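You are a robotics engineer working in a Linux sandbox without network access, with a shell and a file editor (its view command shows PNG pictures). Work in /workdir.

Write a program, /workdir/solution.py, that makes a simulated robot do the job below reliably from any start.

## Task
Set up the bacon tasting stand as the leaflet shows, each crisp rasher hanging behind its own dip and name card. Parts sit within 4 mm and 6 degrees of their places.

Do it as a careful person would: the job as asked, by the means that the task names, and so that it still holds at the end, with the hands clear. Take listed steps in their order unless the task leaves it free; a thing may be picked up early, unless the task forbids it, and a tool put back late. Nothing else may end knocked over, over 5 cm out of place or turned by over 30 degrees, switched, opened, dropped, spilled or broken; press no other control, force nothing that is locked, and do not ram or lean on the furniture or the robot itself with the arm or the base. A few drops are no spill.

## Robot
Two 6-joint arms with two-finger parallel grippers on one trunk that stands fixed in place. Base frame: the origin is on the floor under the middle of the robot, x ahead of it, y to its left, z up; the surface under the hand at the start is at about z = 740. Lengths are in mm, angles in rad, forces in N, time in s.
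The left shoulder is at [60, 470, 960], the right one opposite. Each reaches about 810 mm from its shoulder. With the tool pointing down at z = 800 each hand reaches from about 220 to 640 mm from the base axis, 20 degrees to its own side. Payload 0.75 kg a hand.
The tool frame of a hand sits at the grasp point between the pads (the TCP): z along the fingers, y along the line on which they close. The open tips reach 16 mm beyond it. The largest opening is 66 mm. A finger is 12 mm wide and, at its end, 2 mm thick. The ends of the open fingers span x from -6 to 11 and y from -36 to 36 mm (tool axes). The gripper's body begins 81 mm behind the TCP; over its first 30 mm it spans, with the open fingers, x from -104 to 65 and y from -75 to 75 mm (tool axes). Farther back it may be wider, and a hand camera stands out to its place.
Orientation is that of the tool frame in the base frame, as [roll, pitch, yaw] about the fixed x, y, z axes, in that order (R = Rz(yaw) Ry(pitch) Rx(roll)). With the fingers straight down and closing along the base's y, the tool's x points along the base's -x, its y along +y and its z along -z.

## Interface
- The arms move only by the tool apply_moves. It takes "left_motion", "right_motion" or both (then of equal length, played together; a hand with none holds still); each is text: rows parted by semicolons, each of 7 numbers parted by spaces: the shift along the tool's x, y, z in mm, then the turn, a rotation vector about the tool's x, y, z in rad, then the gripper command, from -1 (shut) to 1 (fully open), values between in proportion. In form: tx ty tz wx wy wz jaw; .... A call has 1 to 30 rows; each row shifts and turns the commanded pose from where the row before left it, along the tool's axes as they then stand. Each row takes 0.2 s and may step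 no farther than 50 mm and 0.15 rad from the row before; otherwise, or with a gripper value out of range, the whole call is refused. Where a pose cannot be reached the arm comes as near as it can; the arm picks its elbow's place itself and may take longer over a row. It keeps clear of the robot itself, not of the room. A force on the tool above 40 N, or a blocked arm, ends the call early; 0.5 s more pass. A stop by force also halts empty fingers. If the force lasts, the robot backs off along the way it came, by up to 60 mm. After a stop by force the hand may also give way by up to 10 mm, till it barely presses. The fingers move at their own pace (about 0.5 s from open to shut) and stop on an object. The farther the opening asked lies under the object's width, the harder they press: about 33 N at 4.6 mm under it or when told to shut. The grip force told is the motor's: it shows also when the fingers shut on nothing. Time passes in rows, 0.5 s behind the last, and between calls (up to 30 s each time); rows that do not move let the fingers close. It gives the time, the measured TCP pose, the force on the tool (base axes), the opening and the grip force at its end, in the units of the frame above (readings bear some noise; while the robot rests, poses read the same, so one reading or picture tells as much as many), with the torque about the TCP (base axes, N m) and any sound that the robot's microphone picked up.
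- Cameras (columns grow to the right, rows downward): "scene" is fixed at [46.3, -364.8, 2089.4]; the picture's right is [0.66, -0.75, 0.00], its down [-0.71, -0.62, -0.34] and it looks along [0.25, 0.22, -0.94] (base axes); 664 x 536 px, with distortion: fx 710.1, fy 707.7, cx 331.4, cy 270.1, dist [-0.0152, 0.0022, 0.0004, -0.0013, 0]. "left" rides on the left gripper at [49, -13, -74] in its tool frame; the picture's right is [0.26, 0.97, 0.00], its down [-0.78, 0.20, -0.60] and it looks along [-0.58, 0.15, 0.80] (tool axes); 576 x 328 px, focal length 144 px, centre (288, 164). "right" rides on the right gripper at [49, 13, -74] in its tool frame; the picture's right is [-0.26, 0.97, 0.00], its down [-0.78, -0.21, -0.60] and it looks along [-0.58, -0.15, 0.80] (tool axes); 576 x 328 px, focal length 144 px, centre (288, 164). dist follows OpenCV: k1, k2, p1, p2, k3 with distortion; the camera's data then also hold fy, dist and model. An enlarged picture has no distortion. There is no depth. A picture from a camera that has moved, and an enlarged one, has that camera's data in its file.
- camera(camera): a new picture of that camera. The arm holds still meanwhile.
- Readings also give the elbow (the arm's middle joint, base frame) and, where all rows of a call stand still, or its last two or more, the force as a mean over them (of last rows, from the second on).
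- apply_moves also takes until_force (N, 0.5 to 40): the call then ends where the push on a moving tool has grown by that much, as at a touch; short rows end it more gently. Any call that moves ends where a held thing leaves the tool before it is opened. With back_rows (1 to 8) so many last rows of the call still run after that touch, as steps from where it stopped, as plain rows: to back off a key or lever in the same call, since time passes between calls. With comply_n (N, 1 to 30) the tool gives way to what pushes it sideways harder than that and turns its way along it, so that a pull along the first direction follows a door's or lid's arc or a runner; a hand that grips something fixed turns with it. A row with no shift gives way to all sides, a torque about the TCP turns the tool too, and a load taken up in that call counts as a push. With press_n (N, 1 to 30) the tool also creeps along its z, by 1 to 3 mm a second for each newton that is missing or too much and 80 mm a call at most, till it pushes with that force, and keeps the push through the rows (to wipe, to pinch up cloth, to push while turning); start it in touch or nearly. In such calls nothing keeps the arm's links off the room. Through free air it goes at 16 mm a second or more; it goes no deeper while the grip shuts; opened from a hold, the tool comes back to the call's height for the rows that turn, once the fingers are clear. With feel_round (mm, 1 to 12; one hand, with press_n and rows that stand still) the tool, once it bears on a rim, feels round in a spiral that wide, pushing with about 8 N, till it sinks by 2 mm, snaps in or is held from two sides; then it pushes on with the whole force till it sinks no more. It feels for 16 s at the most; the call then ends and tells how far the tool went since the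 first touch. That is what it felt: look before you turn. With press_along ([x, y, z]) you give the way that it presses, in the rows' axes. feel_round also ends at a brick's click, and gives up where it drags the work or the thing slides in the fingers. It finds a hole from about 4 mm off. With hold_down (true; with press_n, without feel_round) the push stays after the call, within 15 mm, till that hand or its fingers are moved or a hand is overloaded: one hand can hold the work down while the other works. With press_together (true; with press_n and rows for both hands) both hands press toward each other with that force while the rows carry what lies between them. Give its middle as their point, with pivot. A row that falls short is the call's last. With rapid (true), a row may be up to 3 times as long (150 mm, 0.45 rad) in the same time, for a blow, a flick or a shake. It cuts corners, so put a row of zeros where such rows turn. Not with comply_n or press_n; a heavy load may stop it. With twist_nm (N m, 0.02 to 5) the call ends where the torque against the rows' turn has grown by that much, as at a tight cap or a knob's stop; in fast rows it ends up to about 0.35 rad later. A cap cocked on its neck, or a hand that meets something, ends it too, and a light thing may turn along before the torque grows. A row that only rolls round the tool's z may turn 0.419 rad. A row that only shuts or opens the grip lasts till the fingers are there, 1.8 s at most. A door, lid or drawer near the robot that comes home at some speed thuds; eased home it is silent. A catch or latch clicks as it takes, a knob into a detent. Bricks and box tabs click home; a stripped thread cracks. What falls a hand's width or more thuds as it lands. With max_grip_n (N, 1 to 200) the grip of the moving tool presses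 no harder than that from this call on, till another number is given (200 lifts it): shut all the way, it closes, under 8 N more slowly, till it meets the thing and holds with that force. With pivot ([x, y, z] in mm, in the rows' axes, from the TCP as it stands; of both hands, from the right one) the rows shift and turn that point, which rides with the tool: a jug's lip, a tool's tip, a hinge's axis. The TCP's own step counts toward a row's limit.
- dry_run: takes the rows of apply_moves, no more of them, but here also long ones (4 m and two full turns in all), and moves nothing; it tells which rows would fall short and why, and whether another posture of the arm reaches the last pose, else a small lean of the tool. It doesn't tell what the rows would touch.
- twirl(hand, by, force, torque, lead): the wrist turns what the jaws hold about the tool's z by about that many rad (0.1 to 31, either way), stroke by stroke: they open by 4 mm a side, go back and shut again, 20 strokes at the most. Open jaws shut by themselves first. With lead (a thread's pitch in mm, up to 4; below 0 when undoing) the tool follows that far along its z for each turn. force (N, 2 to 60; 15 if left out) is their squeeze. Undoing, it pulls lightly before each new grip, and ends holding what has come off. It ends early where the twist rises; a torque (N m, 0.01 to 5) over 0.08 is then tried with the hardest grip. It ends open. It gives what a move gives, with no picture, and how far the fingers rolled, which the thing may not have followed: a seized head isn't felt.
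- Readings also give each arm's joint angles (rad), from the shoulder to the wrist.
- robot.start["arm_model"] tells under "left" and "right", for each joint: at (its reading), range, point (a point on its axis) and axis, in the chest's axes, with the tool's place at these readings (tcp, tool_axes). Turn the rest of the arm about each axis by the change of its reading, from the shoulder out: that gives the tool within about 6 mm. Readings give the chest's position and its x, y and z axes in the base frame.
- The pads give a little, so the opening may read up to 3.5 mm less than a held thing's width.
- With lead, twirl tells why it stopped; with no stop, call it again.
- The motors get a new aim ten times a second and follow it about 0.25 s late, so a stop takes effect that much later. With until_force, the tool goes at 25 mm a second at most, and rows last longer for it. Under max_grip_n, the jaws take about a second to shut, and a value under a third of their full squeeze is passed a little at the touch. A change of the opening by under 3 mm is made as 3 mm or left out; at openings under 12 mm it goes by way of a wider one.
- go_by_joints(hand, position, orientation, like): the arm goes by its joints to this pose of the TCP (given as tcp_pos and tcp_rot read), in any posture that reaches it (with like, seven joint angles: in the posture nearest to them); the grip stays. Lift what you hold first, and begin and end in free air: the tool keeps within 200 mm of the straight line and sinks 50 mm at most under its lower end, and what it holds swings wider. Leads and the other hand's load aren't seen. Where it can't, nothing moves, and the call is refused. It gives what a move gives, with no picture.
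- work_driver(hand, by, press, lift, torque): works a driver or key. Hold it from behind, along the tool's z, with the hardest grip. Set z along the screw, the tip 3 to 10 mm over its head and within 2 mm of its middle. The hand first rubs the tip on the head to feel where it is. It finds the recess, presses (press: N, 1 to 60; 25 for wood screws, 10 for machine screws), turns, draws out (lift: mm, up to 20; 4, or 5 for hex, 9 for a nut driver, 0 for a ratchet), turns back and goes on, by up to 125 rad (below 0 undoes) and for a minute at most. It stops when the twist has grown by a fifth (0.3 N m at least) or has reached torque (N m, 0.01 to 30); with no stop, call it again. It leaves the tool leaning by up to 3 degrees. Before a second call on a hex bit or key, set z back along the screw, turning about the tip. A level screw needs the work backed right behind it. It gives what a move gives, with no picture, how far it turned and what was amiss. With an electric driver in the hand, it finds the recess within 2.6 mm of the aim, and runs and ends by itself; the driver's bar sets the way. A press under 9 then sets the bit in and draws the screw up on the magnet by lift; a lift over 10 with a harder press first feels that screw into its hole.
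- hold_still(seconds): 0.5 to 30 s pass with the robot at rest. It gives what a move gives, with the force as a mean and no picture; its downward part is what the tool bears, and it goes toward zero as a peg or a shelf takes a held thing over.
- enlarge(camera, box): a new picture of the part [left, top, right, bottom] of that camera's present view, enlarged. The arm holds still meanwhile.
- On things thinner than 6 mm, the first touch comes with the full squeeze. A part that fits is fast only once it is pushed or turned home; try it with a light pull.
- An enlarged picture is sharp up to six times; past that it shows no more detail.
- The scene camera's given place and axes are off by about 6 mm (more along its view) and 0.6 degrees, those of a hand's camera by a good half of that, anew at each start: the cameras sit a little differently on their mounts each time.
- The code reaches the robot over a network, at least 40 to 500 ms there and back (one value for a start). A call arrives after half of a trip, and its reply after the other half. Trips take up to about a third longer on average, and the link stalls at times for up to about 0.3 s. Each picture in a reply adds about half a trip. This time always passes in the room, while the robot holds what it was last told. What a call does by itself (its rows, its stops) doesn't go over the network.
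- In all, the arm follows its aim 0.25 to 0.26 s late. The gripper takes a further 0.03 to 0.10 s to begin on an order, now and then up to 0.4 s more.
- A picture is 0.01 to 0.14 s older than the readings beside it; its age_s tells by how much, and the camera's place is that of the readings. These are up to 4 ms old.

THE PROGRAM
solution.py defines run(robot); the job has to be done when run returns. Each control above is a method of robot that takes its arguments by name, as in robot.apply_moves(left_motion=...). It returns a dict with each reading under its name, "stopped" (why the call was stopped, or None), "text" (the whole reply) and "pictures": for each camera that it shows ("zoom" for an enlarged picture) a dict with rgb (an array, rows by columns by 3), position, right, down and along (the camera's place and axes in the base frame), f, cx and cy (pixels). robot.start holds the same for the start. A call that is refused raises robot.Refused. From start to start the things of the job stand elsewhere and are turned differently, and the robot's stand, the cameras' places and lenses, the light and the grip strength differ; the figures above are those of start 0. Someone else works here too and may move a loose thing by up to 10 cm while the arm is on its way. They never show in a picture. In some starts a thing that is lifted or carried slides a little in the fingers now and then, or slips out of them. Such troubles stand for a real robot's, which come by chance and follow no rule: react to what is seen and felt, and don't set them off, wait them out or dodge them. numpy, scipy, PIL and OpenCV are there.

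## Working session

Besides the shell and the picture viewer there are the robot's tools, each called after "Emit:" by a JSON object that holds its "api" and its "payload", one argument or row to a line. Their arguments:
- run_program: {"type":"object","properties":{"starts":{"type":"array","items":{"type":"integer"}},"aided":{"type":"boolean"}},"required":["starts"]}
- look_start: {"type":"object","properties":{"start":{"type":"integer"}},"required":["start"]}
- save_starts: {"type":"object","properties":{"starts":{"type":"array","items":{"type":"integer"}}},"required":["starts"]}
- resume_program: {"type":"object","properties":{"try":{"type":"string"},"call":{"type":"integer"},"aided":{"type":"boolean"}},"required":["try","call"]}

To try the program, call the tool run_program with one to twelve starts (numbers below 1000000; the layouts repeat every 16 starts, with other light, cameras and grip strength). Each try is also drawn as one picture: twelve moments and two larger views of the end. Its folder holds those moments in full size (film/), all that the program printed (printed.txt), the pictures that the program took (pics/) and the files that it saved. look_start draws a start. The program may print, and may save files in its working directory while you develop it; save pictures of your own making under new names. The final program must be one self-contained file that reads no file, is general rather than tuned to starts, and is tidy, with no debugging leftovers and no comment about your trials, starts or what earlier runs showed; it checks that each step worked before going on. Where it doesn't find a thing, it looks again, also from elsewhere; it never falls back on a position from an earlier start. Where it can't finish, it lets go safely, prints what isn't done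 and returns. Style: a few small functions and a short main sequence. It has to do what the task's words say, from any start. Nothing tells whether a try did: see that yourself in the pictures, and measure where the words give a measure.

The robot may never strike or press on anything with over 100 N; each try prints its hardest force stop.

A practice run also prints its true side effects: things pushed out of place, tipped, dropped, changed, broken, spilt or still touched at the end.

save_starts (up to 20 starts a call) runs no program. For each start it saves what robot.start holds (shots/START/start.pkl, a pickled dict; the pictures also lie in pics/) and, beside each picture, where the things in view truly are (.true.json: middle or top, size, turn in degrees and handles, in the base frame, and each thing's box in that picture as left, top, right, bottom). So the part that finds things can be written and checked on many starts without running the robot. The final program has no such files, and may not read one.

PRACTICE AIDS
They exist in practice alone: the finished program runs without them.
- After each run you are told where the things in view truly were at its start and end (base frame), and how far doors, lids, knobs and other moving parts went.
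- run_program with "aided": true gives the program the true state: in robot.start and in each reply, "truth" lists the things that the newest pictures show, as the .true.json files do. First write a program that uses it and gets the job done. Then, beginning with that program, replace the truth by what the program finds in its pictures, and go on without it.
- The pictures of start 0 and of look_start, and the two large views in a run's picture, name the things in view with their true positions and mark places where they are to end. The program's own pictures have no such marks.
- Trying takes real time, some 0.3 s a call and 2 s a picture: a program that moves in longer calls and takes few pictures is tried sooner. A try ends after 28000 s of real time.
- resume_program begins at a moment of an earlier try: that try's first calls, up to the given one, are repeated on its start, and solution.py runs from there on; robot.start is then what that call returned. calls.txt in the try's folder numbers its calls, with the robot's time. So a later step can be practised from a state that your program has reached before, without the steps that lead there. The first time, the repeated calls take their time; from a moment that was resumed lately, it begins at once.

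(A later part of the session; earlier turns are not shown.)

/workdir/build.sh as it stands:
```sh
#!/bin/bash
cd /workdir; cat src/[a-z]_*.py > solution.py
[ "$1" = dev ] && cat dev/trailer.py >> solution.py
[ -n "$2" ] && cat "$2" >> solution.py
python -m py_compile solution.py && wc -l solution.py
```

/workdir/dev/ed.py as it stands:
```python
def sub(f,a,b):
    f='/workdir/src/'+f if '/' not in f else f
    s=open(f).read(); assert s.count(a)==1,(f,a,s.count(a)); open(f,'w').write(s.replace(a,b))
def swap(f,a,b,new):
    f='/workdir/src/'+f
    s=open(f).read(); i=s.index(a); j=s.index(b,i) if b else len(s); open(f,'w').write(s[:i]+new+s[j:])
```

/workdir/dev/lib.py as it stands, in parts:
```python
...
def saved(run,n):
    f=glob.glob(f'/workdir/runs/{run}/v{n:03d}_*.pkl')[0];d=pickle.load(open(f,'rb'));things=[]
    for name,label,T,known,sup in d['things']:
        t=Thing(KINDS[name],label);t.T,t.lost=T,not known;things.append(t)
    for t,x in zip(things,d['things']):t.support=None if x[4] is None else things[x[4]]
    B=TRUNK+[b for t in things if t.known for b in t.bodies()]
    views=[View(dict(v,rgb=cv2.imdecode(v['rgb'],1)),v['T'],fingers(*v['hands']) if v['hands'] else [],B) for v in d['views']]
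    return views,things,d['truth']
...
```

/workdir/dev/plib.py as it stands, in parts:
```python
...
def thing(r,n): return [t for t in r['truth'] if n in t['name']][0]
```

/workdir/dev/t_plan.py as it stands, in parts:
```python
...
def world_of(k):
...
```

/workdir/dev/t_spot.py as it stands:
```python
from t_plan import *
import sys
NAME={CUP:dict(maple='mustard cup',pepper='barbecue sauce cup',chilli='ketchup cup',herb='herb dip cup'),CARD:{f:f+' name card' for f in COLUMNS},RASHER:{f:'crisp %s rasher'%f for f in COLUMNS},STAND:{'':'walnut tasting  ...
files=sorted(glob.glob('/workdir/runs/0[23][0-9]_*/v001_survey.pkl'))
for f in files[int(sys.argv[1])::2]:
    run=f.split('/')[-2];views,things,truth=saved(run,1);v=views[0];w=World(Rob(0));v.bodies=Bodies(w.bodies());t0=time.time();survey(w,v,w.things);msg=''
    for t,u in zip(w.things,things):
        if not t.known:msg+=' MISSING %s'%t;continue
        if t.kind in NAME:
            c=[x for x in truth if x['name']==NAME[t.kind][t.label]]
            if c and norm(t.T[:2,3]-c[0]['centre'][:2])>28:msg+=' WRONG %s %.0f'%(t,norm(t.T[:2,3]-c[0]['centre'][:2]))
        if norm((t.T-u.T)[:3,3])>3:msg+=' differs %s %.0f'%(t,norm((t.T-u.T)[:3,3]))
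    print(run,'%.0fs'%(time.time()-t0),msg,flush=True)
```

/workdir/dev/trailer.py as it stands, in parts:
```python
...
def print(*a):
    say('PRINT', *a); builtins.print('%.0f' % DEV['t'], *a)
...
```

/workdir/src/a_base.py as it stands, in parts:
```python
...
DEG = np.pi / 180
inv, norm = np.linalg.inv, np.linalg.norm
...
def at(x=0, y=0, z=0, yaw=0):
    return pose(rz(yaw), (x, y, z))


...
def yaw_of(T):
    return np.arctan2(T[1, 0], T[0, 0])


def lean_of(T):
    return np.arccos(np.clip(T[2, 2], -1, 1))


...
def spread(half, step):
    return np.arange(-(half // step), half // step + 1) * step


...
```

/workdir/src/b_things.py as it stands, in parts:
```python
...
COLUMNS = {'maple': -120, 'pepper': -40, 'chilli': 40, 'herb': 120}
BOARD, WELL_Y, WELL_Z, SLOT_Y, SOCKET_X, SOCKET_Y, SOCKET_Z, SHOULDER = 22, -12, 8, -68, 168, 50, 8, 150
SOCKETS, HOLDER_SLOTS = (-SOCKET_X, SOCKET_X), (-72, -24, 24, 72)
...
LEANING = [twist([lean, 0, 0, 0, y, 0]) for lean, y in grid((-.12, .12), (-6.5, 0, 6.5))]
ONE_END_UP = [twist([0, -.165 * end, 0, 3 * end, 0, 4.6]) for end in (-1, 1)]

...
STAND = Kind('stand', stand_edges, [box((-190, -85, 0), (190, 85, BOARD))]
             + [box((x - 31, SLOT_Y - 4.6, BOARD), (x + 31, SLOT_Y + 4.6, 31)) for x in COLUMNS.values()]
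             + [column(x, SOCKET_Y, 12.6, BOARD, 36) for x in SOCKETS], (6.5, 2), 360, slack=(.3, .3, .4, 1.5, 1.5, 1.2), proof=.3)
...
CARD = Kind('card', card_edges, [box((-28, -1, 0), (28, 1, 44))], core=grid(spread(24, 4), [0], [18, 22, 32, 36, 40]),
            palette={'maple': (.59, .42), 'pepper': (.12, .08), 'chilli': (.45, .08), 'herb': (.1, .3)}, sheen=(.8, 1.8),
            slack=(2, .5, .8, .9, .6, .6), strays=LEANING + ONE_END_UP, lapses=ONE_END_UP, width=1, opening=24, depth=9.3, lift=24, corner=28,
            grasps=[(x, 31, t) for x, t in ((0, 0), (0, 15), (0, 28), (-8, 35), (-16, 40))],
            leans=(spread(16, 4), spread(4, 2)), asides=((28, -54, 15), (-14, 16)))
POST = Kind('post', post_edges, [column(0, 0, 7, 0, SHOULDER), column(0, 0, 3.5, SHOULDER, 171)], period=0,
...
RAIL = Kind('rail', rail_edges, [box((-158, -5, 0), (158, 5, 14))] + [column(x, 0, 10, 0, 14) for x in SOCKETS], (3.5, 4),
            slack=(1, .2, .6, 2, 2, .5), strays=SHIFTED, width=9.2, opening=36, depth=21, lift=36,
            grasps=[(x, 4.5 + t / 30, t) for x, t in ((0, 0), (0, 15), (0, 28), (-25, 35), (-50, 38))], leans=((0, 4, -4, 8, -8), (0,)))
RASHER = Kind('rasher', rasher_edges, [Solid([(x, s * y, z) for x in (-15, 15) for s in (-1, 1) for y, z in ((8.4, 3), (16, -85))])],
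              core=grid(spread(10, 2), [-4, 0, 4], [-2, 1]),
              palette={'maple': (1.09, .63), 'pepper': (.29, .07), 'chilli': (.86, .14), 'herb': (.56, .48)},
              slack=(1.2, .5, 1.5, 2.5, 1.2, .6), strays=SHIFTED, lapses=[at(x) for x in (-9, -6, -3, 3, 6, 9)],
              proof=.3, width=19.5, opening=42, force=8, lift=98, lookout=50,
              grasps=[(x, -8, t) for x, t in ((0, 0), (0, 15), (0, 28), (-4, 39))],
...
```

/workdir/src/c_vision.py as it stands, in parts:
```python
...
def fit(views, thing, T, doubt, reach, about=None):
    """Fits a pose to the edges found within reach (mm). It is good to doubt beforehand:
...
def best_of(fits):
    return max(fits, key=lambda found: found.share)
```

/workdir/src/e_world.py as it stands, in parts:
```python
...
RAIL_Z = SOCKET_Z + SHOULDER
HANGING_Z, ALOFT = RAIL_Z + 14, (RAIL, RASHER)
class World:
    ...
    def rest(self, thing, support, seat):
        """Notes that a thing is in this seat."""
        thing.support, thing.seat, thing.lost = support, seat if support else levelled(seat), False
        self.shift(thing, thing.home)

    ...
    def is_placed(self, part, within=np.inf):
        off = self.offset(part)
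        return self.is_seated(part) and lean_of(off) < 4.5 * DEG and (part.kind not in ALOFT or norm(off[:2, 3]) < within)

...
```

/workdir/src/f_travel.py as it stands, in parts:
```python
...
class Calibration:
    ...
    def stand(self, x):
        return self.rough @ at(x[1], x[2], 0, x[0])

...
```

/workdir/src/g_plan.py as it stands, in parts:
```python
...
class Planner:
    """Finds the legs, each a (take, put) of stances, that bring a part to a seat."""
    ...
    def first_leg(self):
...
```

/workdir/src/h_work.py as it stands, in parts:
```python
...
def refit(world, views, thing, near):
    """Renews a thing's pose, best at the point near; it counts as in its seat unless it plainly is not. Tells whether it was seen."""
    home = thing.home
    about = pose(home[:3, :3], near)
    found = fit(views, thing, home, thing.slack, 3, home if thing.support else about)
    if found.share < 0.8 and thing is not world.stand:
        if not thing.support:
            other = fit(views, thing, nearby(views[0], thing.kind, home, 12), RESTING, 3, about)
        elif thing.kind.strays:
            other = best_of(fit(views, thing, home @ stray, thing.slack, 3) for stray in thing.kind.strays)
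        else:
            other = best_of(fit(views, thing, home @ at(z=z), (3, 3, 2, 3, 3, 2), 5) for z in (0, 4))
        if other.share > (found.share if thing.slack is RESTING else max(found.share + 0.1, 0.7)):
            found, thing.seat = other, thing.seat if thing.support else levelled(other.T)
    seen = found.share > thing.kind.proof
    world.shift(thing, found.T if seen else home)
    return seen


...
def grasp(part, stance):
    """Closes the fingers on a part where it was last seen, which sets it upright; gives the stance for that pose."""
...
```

View /workdir/tmp/a.png

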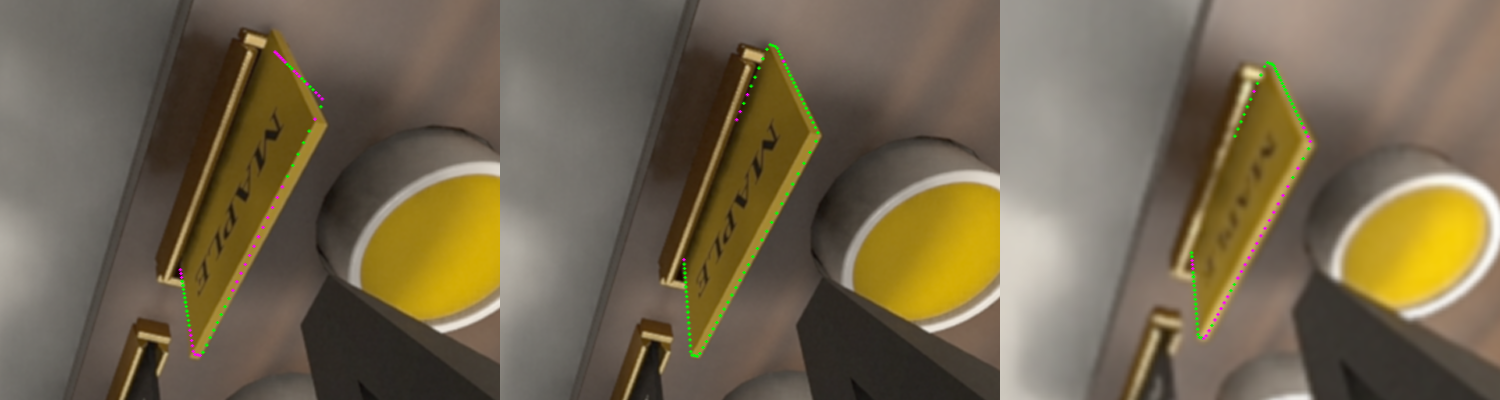

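```bash
cd /workdir/dev; sed -i 's/twist(\[0, -.165 \* end, 0, 3 \* end, 0, 4.6\])/twist([0, -.16 * end, 0, 5 * end, 0, 4.5])/' ../src/b_things.py; cat > u4.py <<'E'
# card hypotheses in close views
from lib import *
import sys,re
for run in sorted(glob.glob('/workdir/runs/03*'))[int(sys.argv[1])::2]:
    run=run.split('/')[-1];msg=run+'\n'
    for f in sorted(glob.glob(f'/workdir/runs/{run}/v*_inspect_*_card.pkl')):
        views,things,truth=saved(run,int(f.split('/')[-1][1:4]));lab=f.split('_')[-2]
        t=[t for t in things if t.kind is CARD and t.label==lab][0]
        if not t.support:continue
        seats=[at(x,SLOT_Y,BOARD) for x in COLUMNS.values()] if t.support.kind is STAND else [at(0,y,12) for y in HOLDER_SLOTS]
        home=min((t.support.T@s for s in seats),key=lambda T:norm((T-t.T)[:3,3]));home=home@at(yaw=np.pi*(abs(yaw_of(inv(home)@t.T))>1.5))
        a=fit(views,t,home,t.slack,3).share;v=views[1:];b=fit(v,t,home,t.slack,3).share
        tr=[x for x in truth if x['name']==lab+' name card']
        if b<.8:msg+='   %s %s %s %.2f %.2f %s tilt %s z %s\n'%(f.split('/')[-1][:4],lab,t.support.kind.name[:5],a,b,np.round([fit(v,t,home@h,t.slack,3).share for h in CARD.strays],2).tolist(),tr and tr[0]['tilt'],tr and tr[0]['centre'][2])
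    print(msg,end='',flush=True)
E
(python3 u4.py 0 > /tmp/o0 &  python3 u4.py 1 > /tmp/o1; wait); cat /tmp/o0 /tmp/o1
```

```text
030_start0
   v024 pepper card  0.82 0.79 [0.51, 0.36, 0.58, 0.15, 0.78, 0.71, 0.5, 0.44] tilt 0 z 774.0
   v026 pepper stand 0.73 0.75 [0.68, 0.63, 0.31, 0.63, 0.44, 0.52, 0.51, 0.45] tilt 0 z 784.0
   v027 maple card  0.87 0.79 [0.63, 0.41, 0.65, 0.07, 0.81, 0.67, 0.52, 0.53] tilt 0 z 774.0
   v031 pepper stand 0.30 0.26 [0.41, 0.23, 0.27, 0.6, 0.7, 0.23, 0.15, 0.27] tilt 7 z 784.0
   v033 pepper stand 0.53 0.29 [0.39, 0.21, 0.27, 0.62, 0.73, 0.11, 0.25, 0.28] tilt 7 z 784.0
   v035 pepper stand 0.53 0.32 [0.33, 0.21, 0.2, 0.63, 0.7, 0.19, 0.29, 0.27] tilt 7 z 784.0
   v036 pepper stand 0.79 0.75 [0.7, 0.32, 0.24, 0.62, 0.38, 0.55, 0.58, 0.51] tilt 0 z 784.0
030_start2
   v025 chilli card  0.76 0.78 [0.53, 0.31, 0.5, 0.12, 0.58, 0.63, 0.64, 0.54] tilt 0 z 774.0
   v030 pepper stand 0.83 0.75 [0.68, 0.85, 0.23, 0.56, 0.29, 0.53, 0.53, 0.56] tilt 0 z 784.0
031_start17
   v026 chilli card  0.76 0.78 [0.59, 0.37, 0.39, 0.17, 0.78, 0.54, 0.61, 0.51] tilt 0 z 774.0
   v031 pepper stand 0.84 0.77 [0.67, 0.26, 0.28, 0.65, 0.38, 0.56, 0.53, 0.55] tilt 0 z 784.0
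   v032 maple card  0.84 0.79 [0.75, 0.4, 0.65, 0.24, 0.81, 0.8, 0.48, 0.61] tilt 0 z 774.0
031_start20
   v028 pepper card  0.72 0.68 [0.4, 0.42, 0.49, 0.32, 0.24, 0.65, 0.46, 0.49] tilt 0 z 774.0
032_start21
   v021 chilli card  0.81 0.79 [0.54, 0.32, 0.39, 0.17, 0.81, 0.58, 0.5, 0.49] tilt 0 z 774.0
   v024 pepper card  0.77 0.71 [0.45, 0.39, 0.52, 0.16, 0.74, 0.67, 0.5, 0.47] tilt 0 z 774.0
   v026 pepper stand 0.73 0.74 [0.67, 0.58, 0.3, 0.69, 0.42, 0.38, 0.48, 0.52] tilt 0 z 784.0
032_start23
   v021 herb card  0.82 0.78 [0.4, 0.85, 0.29, 0.17, 0.56, 0.88, 0.45, 0.46] tilt 0 z 774.0
   v036 pepper stand 0.73 0.74 [0.69, 0.25, 0.31, 0.56, 0.77, 0.51, 0.54, 0.4] tilt 3 z 784.0
   v039 maple stand 0.63 0.61 [0.6, 0.56, 0.25, 0.65, 0.25, 0.82, 0.91, 0.3] tilt 9 z 788.0
030_start10
   v025 herb card  0.79 0.74 [0.22, 0.72, 0.13, 0.12, 0.27, 0.54, 0.66, 0.36] tilt 0 z 774.0
   v034 pepper card  0.66 0.63 [0.51, 0.41, 0.52, 0.18, 0.25, 0.68, 0.42, 0.53] tilt 0 z 774.0
   v036 pepper stand 0.86 0.78 [0.66, 0.8, 0.22, 0.6, 0.37, 0.53, 0.51, 0.53] tilt 0 z 784.0
030_start8
031_start19
   v028 pepper stand 0.72 0.77 [0.69, 0.77, 0.28, 0.58, 0.38, 0.56, 0.55, 0.51] tilt 0 z 784.0
   v031 maple stand 0.72 0.79 [0.75, 0.82, 0.2, 0.61, 0.82, 0.66, 0.57, 0.55] tilt 0 z 784.0
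   v033 chilli stand 0.79 0.74 [0.7, 0.11, 0.03, 0.61, 0.75, 0.82, 0.53, 0.55] tilt 8 z 784.0
   v036 pepper stand 0.76 0.77 [0.7, 0.3, 0.3, 0.65, 0.42, 0.55, 0.58, 0.67] tilt 0 z 784.0
   v038 pepper stand 0.73 0.72 [0.71, 0.22, 0.38, 0.61, 0.49, 0.58, 0.59, 0.49] tilt 0 z 784.0
   v049 pepper stand 0.77 0.73 [0.7, 0.34, 0.35, 0.65, 0.45, 0.53, 0.6, 0.47] tilt 0 z 784.0
   v051 pepper stand 0.77 0.73 [0.71, 0.3, 0.24, 0.64, 0.51, 0.51, 0.56, 0.7] tilt 0 z 784.0
   v053 pepper stand 0.79 0.71 [0.7, 0.48, 0.32, 0.68, 0.42, 0.58, 0.59, 0.68] tilt 0 z 784.0
   v058 pepper stand 0.77 0.77 [0.73, 0.22, 0.25, 0.64, 0.44, 0.58, 0.53, 0.55] tilt 0 z 784.0
   v062 pepper stand 0.73 0.72 [0.7, 0.41, 0.34, 0.65, 0.48, 0.56, 0.52, 0.68] tilt 0 z 784.0
   v078 pepper stand 0.76 0.75 [0.71, 0.36, 0.3, 0.65, 0.45, 0.55, 0.6, 0.68] tilt 0 z 784.0
   v080 pepper stand 0.77 0.73 [0.71, 0.32, 0.26, 0.62, 0.51, 0.6, 0.57, 0.54] tilt 0 z 784.0
031_start26
   v019 herb card  0.75 0.78 [0.32, 0.75, 0.12, 0.09, 0.32, 0.56, 0.67, 0.42] tilt 0 z 774.0
   v028 pepper card  0.66 0.63 [0.53, 0.49, 0.63, 0.22, 0.21, 0.7, 0.45, 0.5] tilt 0 z 774.0
032_start22
   v029 maple stand 0.14 0.18 [0.37, 0.14, 0.01, 0.56, 0.47, 0.1, 0.1, 0.21] tilt 0 z 774.0
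   v032 maple stand 0.18 0.12 [0.36, 0.15, 0.01, 0.61, 0.53, 0.07, 0.09, 0.2] tilt 0 z 774.0
   v035 maple stand 0.16 0.15 [0.37, 0.14, 0.01, 0.65, 0.52, 0.04, 0.13, 0.18] tilt 0 z 774.0
   v038 maple stand 0.16 0.15 [0.38, 0.12, 0.01, 0.57, 0.47, 0.07, 0.09, 0.2] tilt 0 z 774.0
032_start25
```

```bash
cd /workdir/dev; cat > u6.py <<'E'
# rail and rasher hypotheses in close views: both views or the enlarged one
from lib import *
import sys,re
for run in sorted(glob.glob('/workdir/runs/03[12]*'))[int(sys.argv[1])::2]:
    run=run.split('/')[-1];msg=run+'\n'
    for f in sorted(glob.glob(f'/workdir/runs/{run}/v*_inspect_*_ra*.pkl')+glob.glob(f'/workdir/runs/{run}/v*_inspect_rail.pkl')):
        views,things,truth=saved(run,int(f.split('/')[-1][1:4]));lab=f.split('_')[-2]
        t=[t for t in things if (t.kind is RASHER and t.label==lab) or (t.kind is RAIL and lab=='inspect')][0]
        if not t.support:continue
        if t.kind is RAIL:seats=[at(0,50,RAIL_Z)]
        else:seats=[at(x,50,HANGING_Z) for x in COLUMNS.values()] if t.support.kind is STAND else [at(x,0,116) for x in (-93,-31,31,93)]
        home=min((t.support.T@s for s in seats),key=lambda T:norm((T-t.T)[:3,3]))
        if norm((home-t.T)[:3,3])>12:continue
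        a=fit(views,t,home,t.slack,3)
        if a.share<.8:
            m=''
            for v in(views,views[1:]):
                b=fit(v,t,home,t.slack,3);o=best_of(fit(v,t,home@h,t.slack,3) for h in t.kind.strays)
                m+=' | %.2f %s %.2f %s%s'%(b.share,np.round((inv(home)@b.T)[:2,3],1),o.share,np.round((inv(home)@o.T)[:2,3],1),'*'*bool(o.share>max(b.share+.1,.7)))
            msg+='   %s %s %s%s\n'%(f.split('/')[-1][:4],lab,t.support.kind.name[:5],m)
    print(msg,end='',flush=True)
E
(python3 u6.py 0 > /tmp/o0 &  python3 u6.py 1 > /tmp/o1; wait); cat /tmp/o0 /tmp/o1
```

```text
031_start17
   v049 inspect stand | 0.53 [-1.1  0.6] 0.59 [-0.4  0.2] | 0.57 [-1.2  0.7] 0.58 [3.2 0.7]
   v051 maple rack | 0.71 [-0.3  0.6] 0.73 [-0.4  0.6] | 0.67 [-0.4  0.6] 0.67 [-0.4  0.6]
   v053 maple stand | 0.67 [-0.2  0.1] 0.67 [-0.2  0.1] | 0.67 [-0.4  0.2] 0.67 [-0.4  0.2]
   v054 pepper rack | 0.76 [2.  0.3] 0.78 [2.2 0.3] | 0.62 [2.1 0.4] 0.62 [2.1 0.4]
   v056 pepper stand | 0.77 [0.1 0.9] 0.77 [0.1 0.9] | 0.73 [-0.  1.] 0.73 [-0.  1.]
   v057 chilli rack | 0.76 [-0.8  0.9] 0.76 [-0.8  0.9] | 0.68 [-0.9  1. ] 0.68 [-0.9  1. ]
   v059 chilli stand | 0.63 [2.4 0.1] 0.63 [2.4 0.1] | 0.52 [2.3 0.4] 0.52 [2.3 0.4]
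   v060 herb rack | 0.54 [-0.2  0.9] 0.78 [3.6 0.9]* | 0.43 [-0.5  1.1] 0.57 [3.5 1.1]
   v062 herb stand | 0.59 [-0.4  0.6] 0.59 [-0.4  0.6] | 0.55 [-0.5  0.9] 0.55 [-0.5  0.9]
   v064 chilli stand | 0.63 [2. 1.] 0.63 [2. 1.] | 0.54 [2.3 0.8] 0.54 [2.3 0.8]
   v065 chilli stand | 0.67 [-0.5 -0.6] 0.67 [-0.5 -0.6] | 0.52 [-0.6 -0.5] 0.53 [4.9 3.9]
031_start20
   v047 inspect stand | 0.69 [-0.2 -0.2] 0.69 [-2.  -0.1] | 0.69 [-0.2 -0.1] 0.69 [-0.2 -0.1]
   v049 maple rack | 0.65 [1.3 0.9] 0.67 [1.2 1. ] | 0.57 [1.1 1. ] 0.57 [1.1 1. ]
   v051 maple stand | 0.61 [-0.5  0.1] 0.61 [-0.5  0.1] | 0.56 [-0.7  0.2] 0.56 [-0.7  0.2]
   v052 pepper rack | 0.75 [0.9 0.9] 0.75 [0.9 0.9] | 0.62 [0.9 0.9] 0.62 [0.9 0.9]
   v054 pepper stand | 0.72 [ 2.2 -0.4] 0.72 [ 2.2 -0.4] | 0.61 [ 1.9 -0.3] 0.61 [ 1.9 -0.3]
   v055 chilli rack | 0.79 [-0.5  1. ] 0.83 [-0.6  1. ] | 0.62 [-0.6  1. ] 0.71 [-0.7  1.1]
   v057 chilli stand | 0.68 [2.2 1.1] 0.72 [2.2 3.4] | 0.67 [2.1 1.2] 0.67 [2.1 1.2]
   v058 herb rack | 0.62 [0.6 1. ] 0.74 [0.7 1.1]* | 0.55 [-0.3  1.1] 0.70 [-0.5  1.2]
   v060 herb stand | 0.73 [ 1.7 -0.1] 0.73 [ 1.7 -0.1] | 0.55 [1.6 0. ] 0.57 [1.1 3.9]
   v062 pepper stand | 0.72 [ 1.9 -0.5] 0.72 [ 1.9 -0.5] | 0.55 [ 1.9 -0.4] 0.56 [5.5 3.3]
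   v063 pepper stand | 0.69 [-1.1  1.4] 0.70 [-1.   3.5] | 0.55 [-1.2  1.4] 0.65 [-1.1  3.5]
   v064 chilli stand | 0.63 [2.1 1.1] 0.69 [2.2 3.8] | 0.66 [1.9 1.2] 0.66 [1.9 1.2]
   v065 chilli stand | 0.79 [-1.3  1.3] 0.79 [-1.3  1.3] | 0.70 [-1.4  1.4] 0.70 [-1.4  1.4]
032_start21
   v045 inspect stand | 0.59 [ 0.6 -0.1] 0.61 [-3.2  0. ] | 0.54 [0.  0.3] 0.56 [3.8 0.1]
   v047 maple rack | 0.69 [-0.7  0.6] 0.69 [-0.7  0.6] | 0.66 [-0.8  0.7] 0.66 [-0.8  0.7]
   v049 maple stand | 0.73 [-1.7 -0.5] 0.73 [-1.7 -0.5] | 0.73 [-1.9 -0.5] 0.73 [-1.9 -0.5]
   v050 pepper rack | 0.78 [-1.6  1.4] 0.78 [-1.6  1.4] | 0.59 [-1.7  1.5] 0.61 [-1.7  1.6]
   v053 pepper stand | 0.69 [-2.4  0.6] 0.69 [-2.4  0.6] | 0.63 [-2.5  0.7] 0.67 [-2.6 -1.5]
   v054 chilli rack | 0.79 [-0.3  1. ] 0.79 [-0.3  1. ] | 0.62 [-0.6  1.1] 0.62 [-0.6  1.1]
   v056 chilli stand | 0.63 [2.6 1. ] 0.65 [2.3 1. ] | 0.66 [2.4 1.1] 0.66 [2.4 1.1]
   v057 herb rack | 0.62 [1.9 0.4] 0.72 [3.4 0.9]* | 0.52 [1.5 0.4] 0.61 [1.2 1.3]
   v059 herb stand | 0.78 [-0.9 -0.8] 0.78 [-0.9 -0.8] | 0.59 [-1.1 -0.6] 0.59 [-1.1 -0.6]
   v061 maple stand | 0.64 [-1.6  0.4] 0.71 [-4.8  0.1] | 0.62 [-2.2  0.3] 0.64 [-3.6  0.3]
   v062 maple stand | 0.65 [0.6 0.2] 0.68 [0.8 0.2] | 0.67 [0.1 0. ] 0.67 [0.1 0. ]
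   v063 chilli stand | 0.72 [ 2.5 -0.4] 0.72 [ 2.5 -0.4] | 0.64 [ 2.2 -0.4] 0.64 [ 2.2 -0.4]
   v064 chilli stand | 0.69 [-0.4 -0.4] 0.69 [-0.4 -0.4] | 0.57 [-0.5 -0.4] 0.57 [-0.5 -0.4]
032_start23
   v054 inspect stand | 0.59 [0.  1.5] 0.60 [-3.   1.6] | 0.58 [-0.2  1.5] 0.59 [-3.3  1.6]
   v056 maple rack | 0.68 [ 0.5 -0.7] 0.68 [ 0.6 -0.8] | 0.52 [ 0.8 -0.8] 0.55 [ 0.9 -0.9]
   v058 maple stand | 0.34 [-0.1 -1. ] 0.66 [ 5.2 -4.9] | 0.25 [0.2 0.2] 0.67 [ 5.  -4.7]
   v059 pepper rack | 0.77 [-1.4 -0.6] 0.77 [-1.4 -0.6] | 0.59 [-1.5 -0.7] 0.62 [-1.3 -0.7]
   v061 pepper stand | 0.63 [0.5 1.5] 0.64 [0.3 1.5] | 0.56 [0.4 1.5] 0.56 [0.4 1.5]
   v062 chilli rack | 0.78 [ 0.6 -1. ] 0.78 [ 0.7 -1. ] | 0.68 [ 0.8 -1. ] 0.68 [ 0.8 -1. ]
   v064 chilli stand | 0.58 [1.5 1.5] 0.63 [1.3 1.7] | 0.58 [1.3 1.7] 0.58 [1.3 1.7]
   v065 herb rack | 0.64 [-2.4 -0.9] 0.67 [-2.3 -1. ] | 0.39 [-2.2 -1.1] 0.57 [-1.3 -1.1]
   v067 herb stand | 0.73 [ 2.  -0.4] 0.73 [ 2.  -0.4] | 0.50 [1. 0.] 0.50 [1. 0.]
   v069 maple stand | 0.67 [3.9 0.2] 0.67 [3.9 0.2] | 0.65 [3.8 0.2] 0.67 [5.  0.1]
   v070 maple stand | 0.59 [0.2 1.1] 0.64 [-2.7  1.1] | 0.68 [0.2 1.1] 0.68 [0.2 1.1]
031_start19
   v056 inspect stand | 0.50 [-0.3  0.5] 0.51 [-5.1  0.6] | 0.50 [-0.1  0.5] 0.50 [-0.1  0.5]
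   v063 maple rack | 0.62 [-1.5 -0.9] 0.67 [-8. -1.] | 0.41 [-1.3 -1. ] 0.54 [-0.3  5.1]
   v065 maple stand | 0.50 [-1.   0.1] 0.64 [5.7 0. ] | 0.50 [-1.2  0.2] 0.62 [5.8 0.1]
   v066 pepper rack | 0.71 [-0.8 -1.1] 0.72 [-0.7 -1.2] | 0.66 [-0.8 -1.2] 0.66 [-0.7 -1.2]
   v068 pepper stand | 0.71 [-1.2  0.2] 0.71 [-1.2  0.2] | 0.62 [-1.4  0.3] 0.67 [-1.5 -1.6]
   v071 chilli stand | 0.71 [-1.1  0. ] 0.77 [-0.8  3.9] | 0.73 [-1.3  0.1] 0.73 [-1.3  0.1]
   v072 herb rack | 0.62 [-1.2 -2.2] 0.74 [-1.3 -2.3]* | 0.47 [-0.7 -0.1] 0.66 [-0.3 -2.4]
   v074 herb stand | 0.72 [-1.2 -0.3] 0.72 [-1.2 -0.3] | 0.61 [-1.5  0.3] 0.61 [-1.5  0.3]
031_start26
   v047 inspect stand | 0.62 [-0.2  1.8] 0.62 [-0.3  1.8] | 0.61 [-0.3  1.7] 0.62 [-4.5  1.8]
   v049 maple rack | 0.62 [-0.3  1. ] 0.63 [5.6 1. ] | 0.54 [-0.5  1.1] 0.55 [-6.7  1.1]
   v051 maple stand | 0.69 [ 2.  -0.2] 0.69 [ 2.  -0.2] | 0.71 [ 1.8 -0.1] 0.71 [ 1.8 -0.1]
   v052 pepper rack | 0.76 [0.9 0.6] 0.77 [0.9 0.6] | 0.62 [0.9 0.6] 0.62 [0.9 0.6]
   v054 pepper stand | 0.69 [1.7 0.8] 0.69 [1.7 0.8] | 0.67 [1.6 0.9] 0.67 [1.6 0.9]
   v057 chilli stand | 0.63 [0.8 1.1] 0.63 [0.8 1.1] | 0.54 [0.8 1.1] 0.54 [0.8 1.1]
   v058 herb rack | 0.67 [1.8 0.6] 0.71 [1.9 1.1] | 0.52 [1.3 0.6] 0.59 [1.7 1.2]
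   v060 herb stand | 0.62 [0.4 1.4] 0.62 [0.4 1.4] | 0.48 [0.3 1.6] 0.51 [-3.9  1.5]
   v062 pepper stand | 0.75 [1.8 0.4] 0.78 [2.2 0.3] | 0.67 [1.7 0.4] 0.69 [1.4 0.7]
   v063 pepper stand | 0.73 [-0.7  0.4] 0.73 [-0.7  0.4] | 0.62 [-0.6  0.6] 0.62 [-0.6  0.6]
032_start22
032_start25
```

```bash
cd /workdir/dev; cat > /tmp/e1.py <<'E'
from ed import *
sub('h_work.py',"""            other = best_of(fit(views, thing, home @ stray, thing.slack, 3) for stray in thing.kind.strays)
""","""            sharp = views[1:] if thing.kind is CARD else views
            found, *others = [fit(sharp, thing, home @ stray, thing.slack, 3) for stray in [at(), *thing.kind.strays]]
            other = best_of(others)
""")
sub('h_work.py',"max(found.share + 0.1, 0.7)):","max(found.share + 0.11, 0.69)):")
sub('b_things.py',"leans=(spread(16, 4), spread(4, 2))","leans=((0, 4, -4, 8, -8, 12, -12, 16, -16), (0, 2, -2, 4, -4))")
E
PYTHONPATH=. python3 /tmp/e1.py; (python3 t_spot.py 0 > /tmp/o0 &  python3 t_spot.py 1 > /tmp/o1; wait); cat /tmp/o0 /tmp/o1; grep -n "TAKE\|PRINT" ../runs/032_start25/dev.txt | tail -12 | cut -c1-150; sed -n 360,372p ../runs/032_start25/calls.txt | cut -c1-100
```

```text
Still running in the background as job /tmp/bash_jobs.1000/9be3dcd026a4 (pid 11202).
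```

```bash
cat /tmp/o0 /tmp/o1; ls /workdir/runs/0[23][0-9]_*/v001_survey.pkl | wc -l
```

```text
020_start0 32s  differs the maple rasher 3 differs the pepper rasher 3 differs the chilli rasher 3 differs the herb rasher 3
020_start10 35s  differs the stand 5 differs the leaflet 5 differs the card holder 3 differs the maple card 3 differs the pepper card 3 differs the chilli card 3 differs the rail 3
020_start5 36s  differs the stand 7 differs the leaflet 8
022_start0 44s  differs the maple rasher 3 differs the pepper rasher 3 differs the chilli rasher 3 differs the herb rasher 3
022_start10 42s  differs the stand 5 differs the leaflet 4 differs the card holder 3 differs the maple card 3 differs the pepper card 3 differs the chilli card 3 differs the rail 3
022_start13 39s  differs the stand 4 differs the leaflet 7 differs the card holder 5 differs the post block 3 differs the rack 9 MISSING the herb cup differs the maple card 6 differs the pepper card 5 differs the chilli card 5 differs the herb card 5 differs the second post 4 differs the maple rasher 9 differs the pepper rasher 8 differs the chilli rasher 9 differs the herb rasher 8
022_start3 43s  differs the stand 3 differs the leaflet 3
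022_start5 37s  differs the stand 7 differs the leaflet 8
022_start7 48s  differs the stand 5 differs the leaflet 4 differs the card holder 4 differs the post block 3 differs the rack 4 differs the maple card 4 differs the pepper card 4 differs the chilli card 4 differs the herb card 4 differs the first post 3 differs the second post 4 differs the maple rasher 4 differs the pepper rasher 4 differs the chilli rasher 5 differs the herb rasher 4
023_start2 48s 
024_start8 42s  differs the maple cup 929 differs the pepper cup 992 differs the chilli cup 854 differs the herb cup 1064 differs the pepper card 48 differs the chilli card 48 differs the rail 828 differs the maple rasher 124 differs the pepper rasher 62 differs the chilli rasher 62 differs the herb rasher 124
025_start15 48s 
025_start8 49s 
030_start10 47s 
030_start8 40s 
031_start19 39s 
031_start26 38s 
020_start1 36s  differs the maple card 4 differs the chilli rasher 4
020_start3 48s  differs the stand 3 differs the leaflet 3
020_start8 47s  differs the stand 4 differs the rail 4
022_start1 42s  differs the maple card 4 differs the chilli rasher 3
022_start11 35s  differs the stand 8 differs the card holder 5 differs the post block 3 differs the maple card 6 differs the pepper card 5 differs the chilli card 6 differs the herb card 5 differs the first post 3 differs the second post 3 differs the maple rasher 3 differs the chilli rasher 3
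022_start2 42s  differs the stand 5 differs the leaflet 4 differs the card holder 6 differs the rack 4 differs the maple card 7 differs the pepper card 6 differs the chilli card 6 differs the herb card 5 differs the maple rasher 4 differs the pepper rasher 3 differs the chilli rasher 5 differs the herb rasher 4
022_start4 33s  differs the stand 6 differs the leaflet 5 differs the card holder 4 differs the rack 4 differs the maple card 5 differs the pepper card 4 differs the chilli card 5 differs the herb card 4 differs the rail 3 differs the maple rasher 4 differs the pepper rasher 3 differs the chilli rasher 5 differs the herb rasher 4
022_start6 36s  differs the stand 3 differs the rail 3 differs the maple rasher 4 differs the chilli rasher 4
022_start8 51s  differs the stand 4 differs the rail 4
023_start8 43s 
025_start14 47s 
025_start2 42s  differs the maple card 229
030_start0 46s 
030_start2 39s 
031_start17 39s 
031_start20 38s 
032_start21 42s  WRONG the maple cup 31 WRONG the pepper cup 36 WRONG the chilli cup 29 WRONG the herb cup 33
37
```

```bash
tail -n 2 /tmp/o0 /tmp/o1; tail -26 /tmp/bash_jobs.1000/9be3dcd026a4/stdout; cd /workdir; ./build.sh dev
```

```text
==> /tmp/o0 <==
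032_start22 36s  differs the maple card 380
032_start25 42s 

==> /tmp/o1 <==
032_start21 42s  WRONG the maple cup 31 WRONG the pepper cup 36 WRONG the chilli cup 29 WRONG the herb cup 33
032_start23 46s 
032_start23 46s 
225: 788.7 #297 TAKE the herb card right corner 0 tilt 0 lean 0 slope 0.0 cost 0.9 at [393.9   0.7 761.7] on the stand cpu 86
246: 855.1 #320 TAKE the chilli card left corner 0 tilt 40 lean 0 slope 0.0 cost 3.1 at [615.5 185.8 752.2] on the card holder cpu 87
264: 896.8 #338 PRINT no hand can bring the maple card to its place
275: 933.3 #349 TAKE the pepper card left corner 0 tilt 28 lean 0 slope 0.0 cost 1.5 at [564.8 187.4 751.2] on the card holder cpu 90
294: 976.9 #368 PRINT no hand can bring the maple card to its place
302: 996.0 #375 PRINT no hand can bring the maple card to its place
310: 996.0 #379 PRINT no hand can bring the maple card to its place
318: 996.0 #383 PRINT no hand can bring the maple card to its place
326: 996.0 #387 PRINT no hand can bring the maple card to its place
334: 996.0 #391 PRINT no hand can bring the maple card to its place
342: 996.0 #395 PRINT gave up on the maple card
343: 996.0 #395 PRINT not done: the maple card, the first post, the second post, the rail, the maple rasher, the pepper rasher, the chilli rasher, the
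360 961.7 s apply_moves
361 966.0 s apply_moves
362 968.2 s apply_moves
363 970.2 s apply_moves
364 972.2 s apply_moves
365 974.5 s apply_moves
366 976.9 s apply_moves
367 977.4 s camera
368 978.0 s enlarge
369 985.8 s apply_moves
370 992.8 s apply_moves
371 996.0 s apply_moves
372 996.4 s enlarge
1626 solution.py
```

```bash
cd /workdir/dev; cat > t_reach.py <<'E'
from t_plan import *
for k in map(int,sys.argv[1:]):
  for sh in ((16,0),(0,16),(0,-16),(-16,0)):
    w=world_of(k);msg='';t0=time.time();worst={}
    for t in w.things:
        if not t.support:w.rest(t,None,at(*sh)@t.T)
    for step in w.steps:
        queue=list(step);fails=0
        queue.sort(key=lambda p:-norm((w.stand.T@p.goal)[:2,3]-p.T[:2,3]))
        while queue and fails<4:
            p=queue.pop(0)
            try:
                for leg in range(3):
                    a,b=Planner(w,p).first_leg();w.rest(p,b.support,b.seat)
                    if max(a.cost,b.cost)>5.5:msg+=' %s %s t%d~%.0f~%.0f(%.0f+%.0f)'%(p.label,p.kind.name,round(np.arccos(-a.grasp[2,2])/DEG),lean_of(a.posture)/DEG,lean_of(b.posture)/DEG,a.cost,b.cost)
                    if w.is_placed(p):break
            except Trouble as e:msg+=' | NO %s'%p;queue.append(p);fails+=1
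    print(k,sh,'%.0fs'%(time.time()-t0),msg.rstrip(),flush=True)
E
nohup nice python3 t_reach.py $(seq 0 15) > /tmp/reach.txt 2>&1 &
sleep 1
```

```text
(no output)
```

Emit:
{"api": "run_program", "payload": {
  "starts": [25,27,28,29],
  "aided": true
}}

```text
start 25: the program ran to its end; ended at 1629 s after 614 calls; force stops 0; side effects: none; picture: runs/033_start25/film.png
truly, at the start (base frame, mm): walnut tasting stand middle [448.0, -116.0, 758.0], turned -93.0 degrees; brass post middle [300.0, 206.0, 829.0], turned -71.0 degrees; brass post middle [317.0, 155.0, 829.0], turned -71.0 degrees; bacon rail middle [289.0, -90.0, 747.0], turned -97.0 degrees; crisp maple rasher middle [472.0, -422.0, 815.0], turned 21.0 degrees; mustard cup middle [605.0, 22.0, 758.0], turned 91.0 degrees; maple name card middle [650.0, 200.0, 774.0], turned -89.0 degrees; crisp pepper rasher middle [357.0, -467.0, 815.0], turned 21.0 degrees; barbecue sauce cup middle [543.0, 357.0, 758.0], turned 107.0 degrees; pepper name card middle [554.0, 199.0, 774.0], turned -89.0 degrees; crisp chilli rasher middle [530.0, -399.0, 815.0], turned 21.0 degrees; ketchup cup middle [435.0, 265.0, 758.0], turned -77.0 degrees; chilli name card middle [602.0, 200.0, 774.0], turned -89.0 degrees; crisp herb rasher middle [415.0, -444.0, 815.0], turned 21.0 degrees; herb dip cup middle [382.0, 345.0, 758.0], turned -122.0 degrees; herb name card middle [506.0, 199.0, 774.0], turned -89.0 degrees
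truly, at the end (base frame, mm): walnut tasting stand middle [449.0, -116.0, 758.0], turned -93.0 degrees; brass post middle [491.0, -286.0, 833.0], turned -154.0 degrees; brass post middle [506.0, 50.0, 833.0], turned -153.0 degrees; bacon rail middle [499.0, -118.0, 905.0], turned -93.0 degrees; crisp maple rasher middle [505.0, -1.0, 871.0], turned 87.0 degrees; mustard cup middle [443.0, 4.0, 766.0], turned 118.0 degrees; maple name card middle [387.0, 6.0, 784.0], turned -93.0 degrees; crisp pepper rasher middle [502.0, -79.0, 871.0], turned 86.0 degrees; barbecue sauce cup middle [439.0, -77.0, 766.0], turned 105.0 degrees; pepper name card middle [383.0, -73.0, 784.0], turned -93.0 degrees; crisp chilli rasher middle [498.0, -159.0, 871.0], turned 87.0 degrees; ketchup cup middle [436.0, -155.0, 766.0], turned -170.0 degrees; chilli name card middle [379.0, -153.0, 784.0], turned -93.0 degrees; crisp herb rasher middle [494.0, -239.0, 871.0], turned 85.0 degrees; herb dip cup middle [431.0, -235.0, 766.0], turned -169.0 degrees; herb name card middle [375.0, -234.0, 784.0], turned -93.0 degrees
482 the left arm was stopped: stopped in row 6 (left hand): the held thing left the tool; the commanded pose is now the measured one
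1065 the second post is not where it was
1584 adjust the pepper rasher
1627 the stand is set up

start 27: the program ran to its end; ended at 1264 s after 551 calls; force stops 0; side effects: none; picture: runs/033_start27/film.png
truly, at the start (base frame, mm): walnut tasting stand middle [399.0, -165.0, 758.0], turned -94.0 degrees; brass post middle [216.0, 134.0, 829.0], turned -91.0 degrees; brass post middle [214.0, 80.0, 829.0], turned -91.0 degrees; bacon rail middle [536.0, -164.0, 747.0], turned -90.0 degrees; crisp maple rasher middle [434.0, -486.0, 815.0], turned 27.0 degrees; mustard cup middle [648.0, 195.0, 758.0], turned 26.0 degrees; maple name card middle [437.0, 117.0, 774.0], turned -85.0 degrees; crisp pepper rasher middle [324.0, -542.0, 815.0], turned 27.0 degrees; barbecue sauce cup middle [488.0, 204.0, 758.0], turned -96.0 degrees; pepper name card middle [342.0, 110.0, 774.0], turned -85.0 degrees; crisp chilli rasher middle [489.0, -457.0, 815.0], turned 27.0 degrees; ketchup cup middle [250.0, 214.0, 758.0], turned 115.0 degrees; chilli name card middle [389.0, 114.0, 774.0], turned -85.0 degrees; crisp herb rasher middle [379.0, -514.0, 815.0], turned 27.0 degrees; herb dip cup middle [338.0, 248.0, 758.0], turned 57.0 degrees; herb name card middle [294.0, 106.0, 774.0], turned -85.0 degrees
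truly, at the end (base frame, mm): walnut tasting stand middle [399.0, -165.0, 758.0], turned -94.0 degrees; brass post middle [437.0, -336.0, 833.0], turned 10.0 degrees; brass post middle [460.0, -1.0, 833.0], turned 177.0 degrees; bacon rail middle [449.0, -168.0, 905.0], turned -94.0 degrees; crisp maple rasher middle [457.0, -49.0, 871.0], turned 84.0 degrees; mustard cup middle [396.0, -46.0, 766.0], turned 7.0 degrees; maple name card middle [340.0, -41.0, 784.0], turned -94.0 degrees; crisp pepper rasher middle [452.0, -127.0, 871.0], turned 86.0 degrees; barbecue sauce cup middle [389.0, -125.0, 766.0], turned -159.0 degrees; pepper name card middle [334.0, -119.0, 784.0], turned -94.0 degrees; crisp chilli rasher middle [445.0, -209.0, 871.0], turned 85.0 degrees; ketchup cup middle [384.0, -203.0, 766.0], turned -129.0 degrees; chilli name card middle [329.0, -199.0, 784.0], turned -94.0 degrees; crisp herb rasher middle [440.0, -289.0, 871.0], turned 85.0 degrees; herb dip cup middle [379.0, -284.0, 766.0], turned 53.0 degrees; herb name card middle [323.0, -279.0, 784.0], turned -94.0 degrees
536 the pepper cup is not where it was
1264 the stand is set up

start 28: the program ran to its end; ended at 1223 s after 510 calls; force stops 0; side effects: none; picture: runs/033_start28/film.png
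truly, at the start (base frame, mm): walnut tasting stand middle [441.0, -215.0, 758.0], turned -93.0 degrees; brass post middle [258.0, -10.0, 829.0], turned -108.0 degrees; brass post middle [241.0, -61.0, 829.0], turned -108.0 degrees; bacon rail middle [272.0, -321.0, 747.0], turned 75.0 degrees; crisp maple rasher middle [385.0, -578.0, 815.0], turned -7.0 degrees; mustard cup middle [588.0, 71.0, 758.0], turned 111.0 degrees; maple name card middle [505.0, 38.0, 774.0], turned -89.0 degrees; crisp pepper rasher middle [262.0, -563.0, 815.0], turned -7.0 degrees; barbecue sauce cup middle [404.0, 206.0, 758.0], turned 50.0 degrees; pepper name card middle [409.0, 36.0, 774.0], turned -89.0 degrees; crisp chilli rasher middle [447.0, -586.0, 815.0], turned -7.0 degrees; ketchup cup middle [239.0, 157.0, 758.0], turned 84.0 degrees; chilli name card middle [457.0, 37.0, 774.0], turned -89.0 degrees; crisp herb rasher middle [324.0, -571.0, 815.0], turned -7.0 degrees; herb dip cup middle [346.0, 120.0, 758.0], turned 104.0 degrees; herb name card middle [361.0, 35.0, 774.0], turned -89.0 degrees
truly, at the end (base frame, mm): walnut tasting stand middle [441.0, -215.0, 758.0], turned -93.0 degrees; brass post middle [482.0, -386.0, 833.0], turned -34.0 degrees; brass post middle [500.0, -50.0, 833.0], turned 178.0 degrees; bacon rail middle [492.0, -218.0, 905.0], turned 87.0 degrees; crisp maple rasher middle [498.0, -100.0, 871.0], turned 85.0 degrees; mustard cup middle [437.0, -95.0, 766.0], turned 77.0 degrees; maple name card middle [381.0, -93.0, 784.0], turned -93.0 degrees; crisp pepper rasher middle [494.0, -179.0, 871.0], turned 87.0 degrees; barbecue sauce cup middle [433.0, -174.0, 766.0], turned -14.0 degrees; pepper name card middle [376.0, -171.0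, 784.0], turned -93.0 degrees; crisp chilli rasher middle [488.0, -259.0, 871.0], turned 86.0 degrees; ketchup cup middle [428.0, -254.0, 766.0], turned 155.0 degrees; chilli name card middle [372.0, -250.0, 784.0], turned -93.0 degrees; crisp herb rasher middle [485.0, -338.0, 871.0], turned 85.0 degrees; herb dip cup middle [423.0, -333.0, 766.0], turned 10.0 degrees; herb name card middle [367.0, -332.0, 784.0], turned -93.0 degrees
1222 the stand is set up

start 29: the program ran to its end; ended at 1649 s after 663 calls; force stops 0; side effects: none; picture: runs/033_start29/film.png
truly, at the start (base frame, mm): walnut tasting stand middle [446.0, -115.0, 758.0], turned -88.0 degrees; brass post middle [314.0, 175.0, 829.0], turned -77.0 degrees; brass post middle [326.0, 123.0, 829.0], turned -77.0 degrees; bacon rail middle [320.0, -185.0, 747.0], turned -90.0 degrees; crisp maple rasher middle [569.0, -494.0, 815.0], turned -24.0 degrees; mustard cup middle [566.0, 302.0, 758.0], turned 168.0 degrees; maple name card middle [553.0, 197.0, 774.0], turned -87.0 degrees; crisp pepper rasher middle [456.0, -444.0, 815.0], turned -24.0 degrees; barbecue sauce cup middle [694.0, 273.0, 758.0], turned -160.0 degrees; pepper name card middle [457.0, 193.0, 774.0], turned -87.0 degrees; crisp chilli rasher middle [626.0, -519.0, 815.0], turned -24.0 degrees; ketchup cup middle [452.0, 318.0, 758.0], turned 80.0 degrees; chilli name card middle [505.0, 195.0, 774.0], turned -87.0 degrees; crisp herb rasher middle [513.0, -469.0, 815.0], turned -24.0 degrees; herb dip cup middle [689.0, 137.0, 758.0], turned -36.0 degrees; herb name card middle [409.0, 191.0, 774.0], turned -87.0 degrees
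truly, at the end (base frame, mm): walnut tasting stand middle [446.0, -115.0, 758.0], turned -88.0 degrees; brass post middle [502.0, -281.0, 833.0], turned -133.0 degrees; brass post middle [490.0, 54.0, 833.0], turned -74.0 degrees; bacon rail middle [496.0, -113.0, 905.0], turned -88.0 degrees; crisp maple rasher middle [492.0, 7.0, 871.0], turned 92.0 degrees; mustard cup middle [431.0, 4.0, 766.0], turned 140.0 degrees; maple name card middle [375.0, 3.0, 784.0], turned -88.0 degrees; crisp pepper rasher middle [495.0, -76.0, 871.0], turned 91.0 degrees; barbecue sauce cup middle [434.0, -76.0, 766.0], turned 173.0 degrees; pepper name card middle [377.0, -78.0, 784.0], turned -88.0 degrees; crisp chilli rasher middle [499.0, -154.0, 871.0], turned 92.0 degrees; ketchup cup middle [437.0, -155.0, 766.0], turned 113.0 degrees; chilli name card middle [380.0, -159.0, 784.0], turned -88.0 degrees; crisp herb rasher middle [501.0, -233.0, 871.0], turned 93.0 degrees; herb dip cup middle [438.0, -237.0, 766.0], turned -48.0 degrees; herb name card middle [383.0, -239.0, 784.0], turned -88.0 degrees
1558 adjust the maple rasher
1613 adjust the herb rasher
1648 the stand is set up
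```

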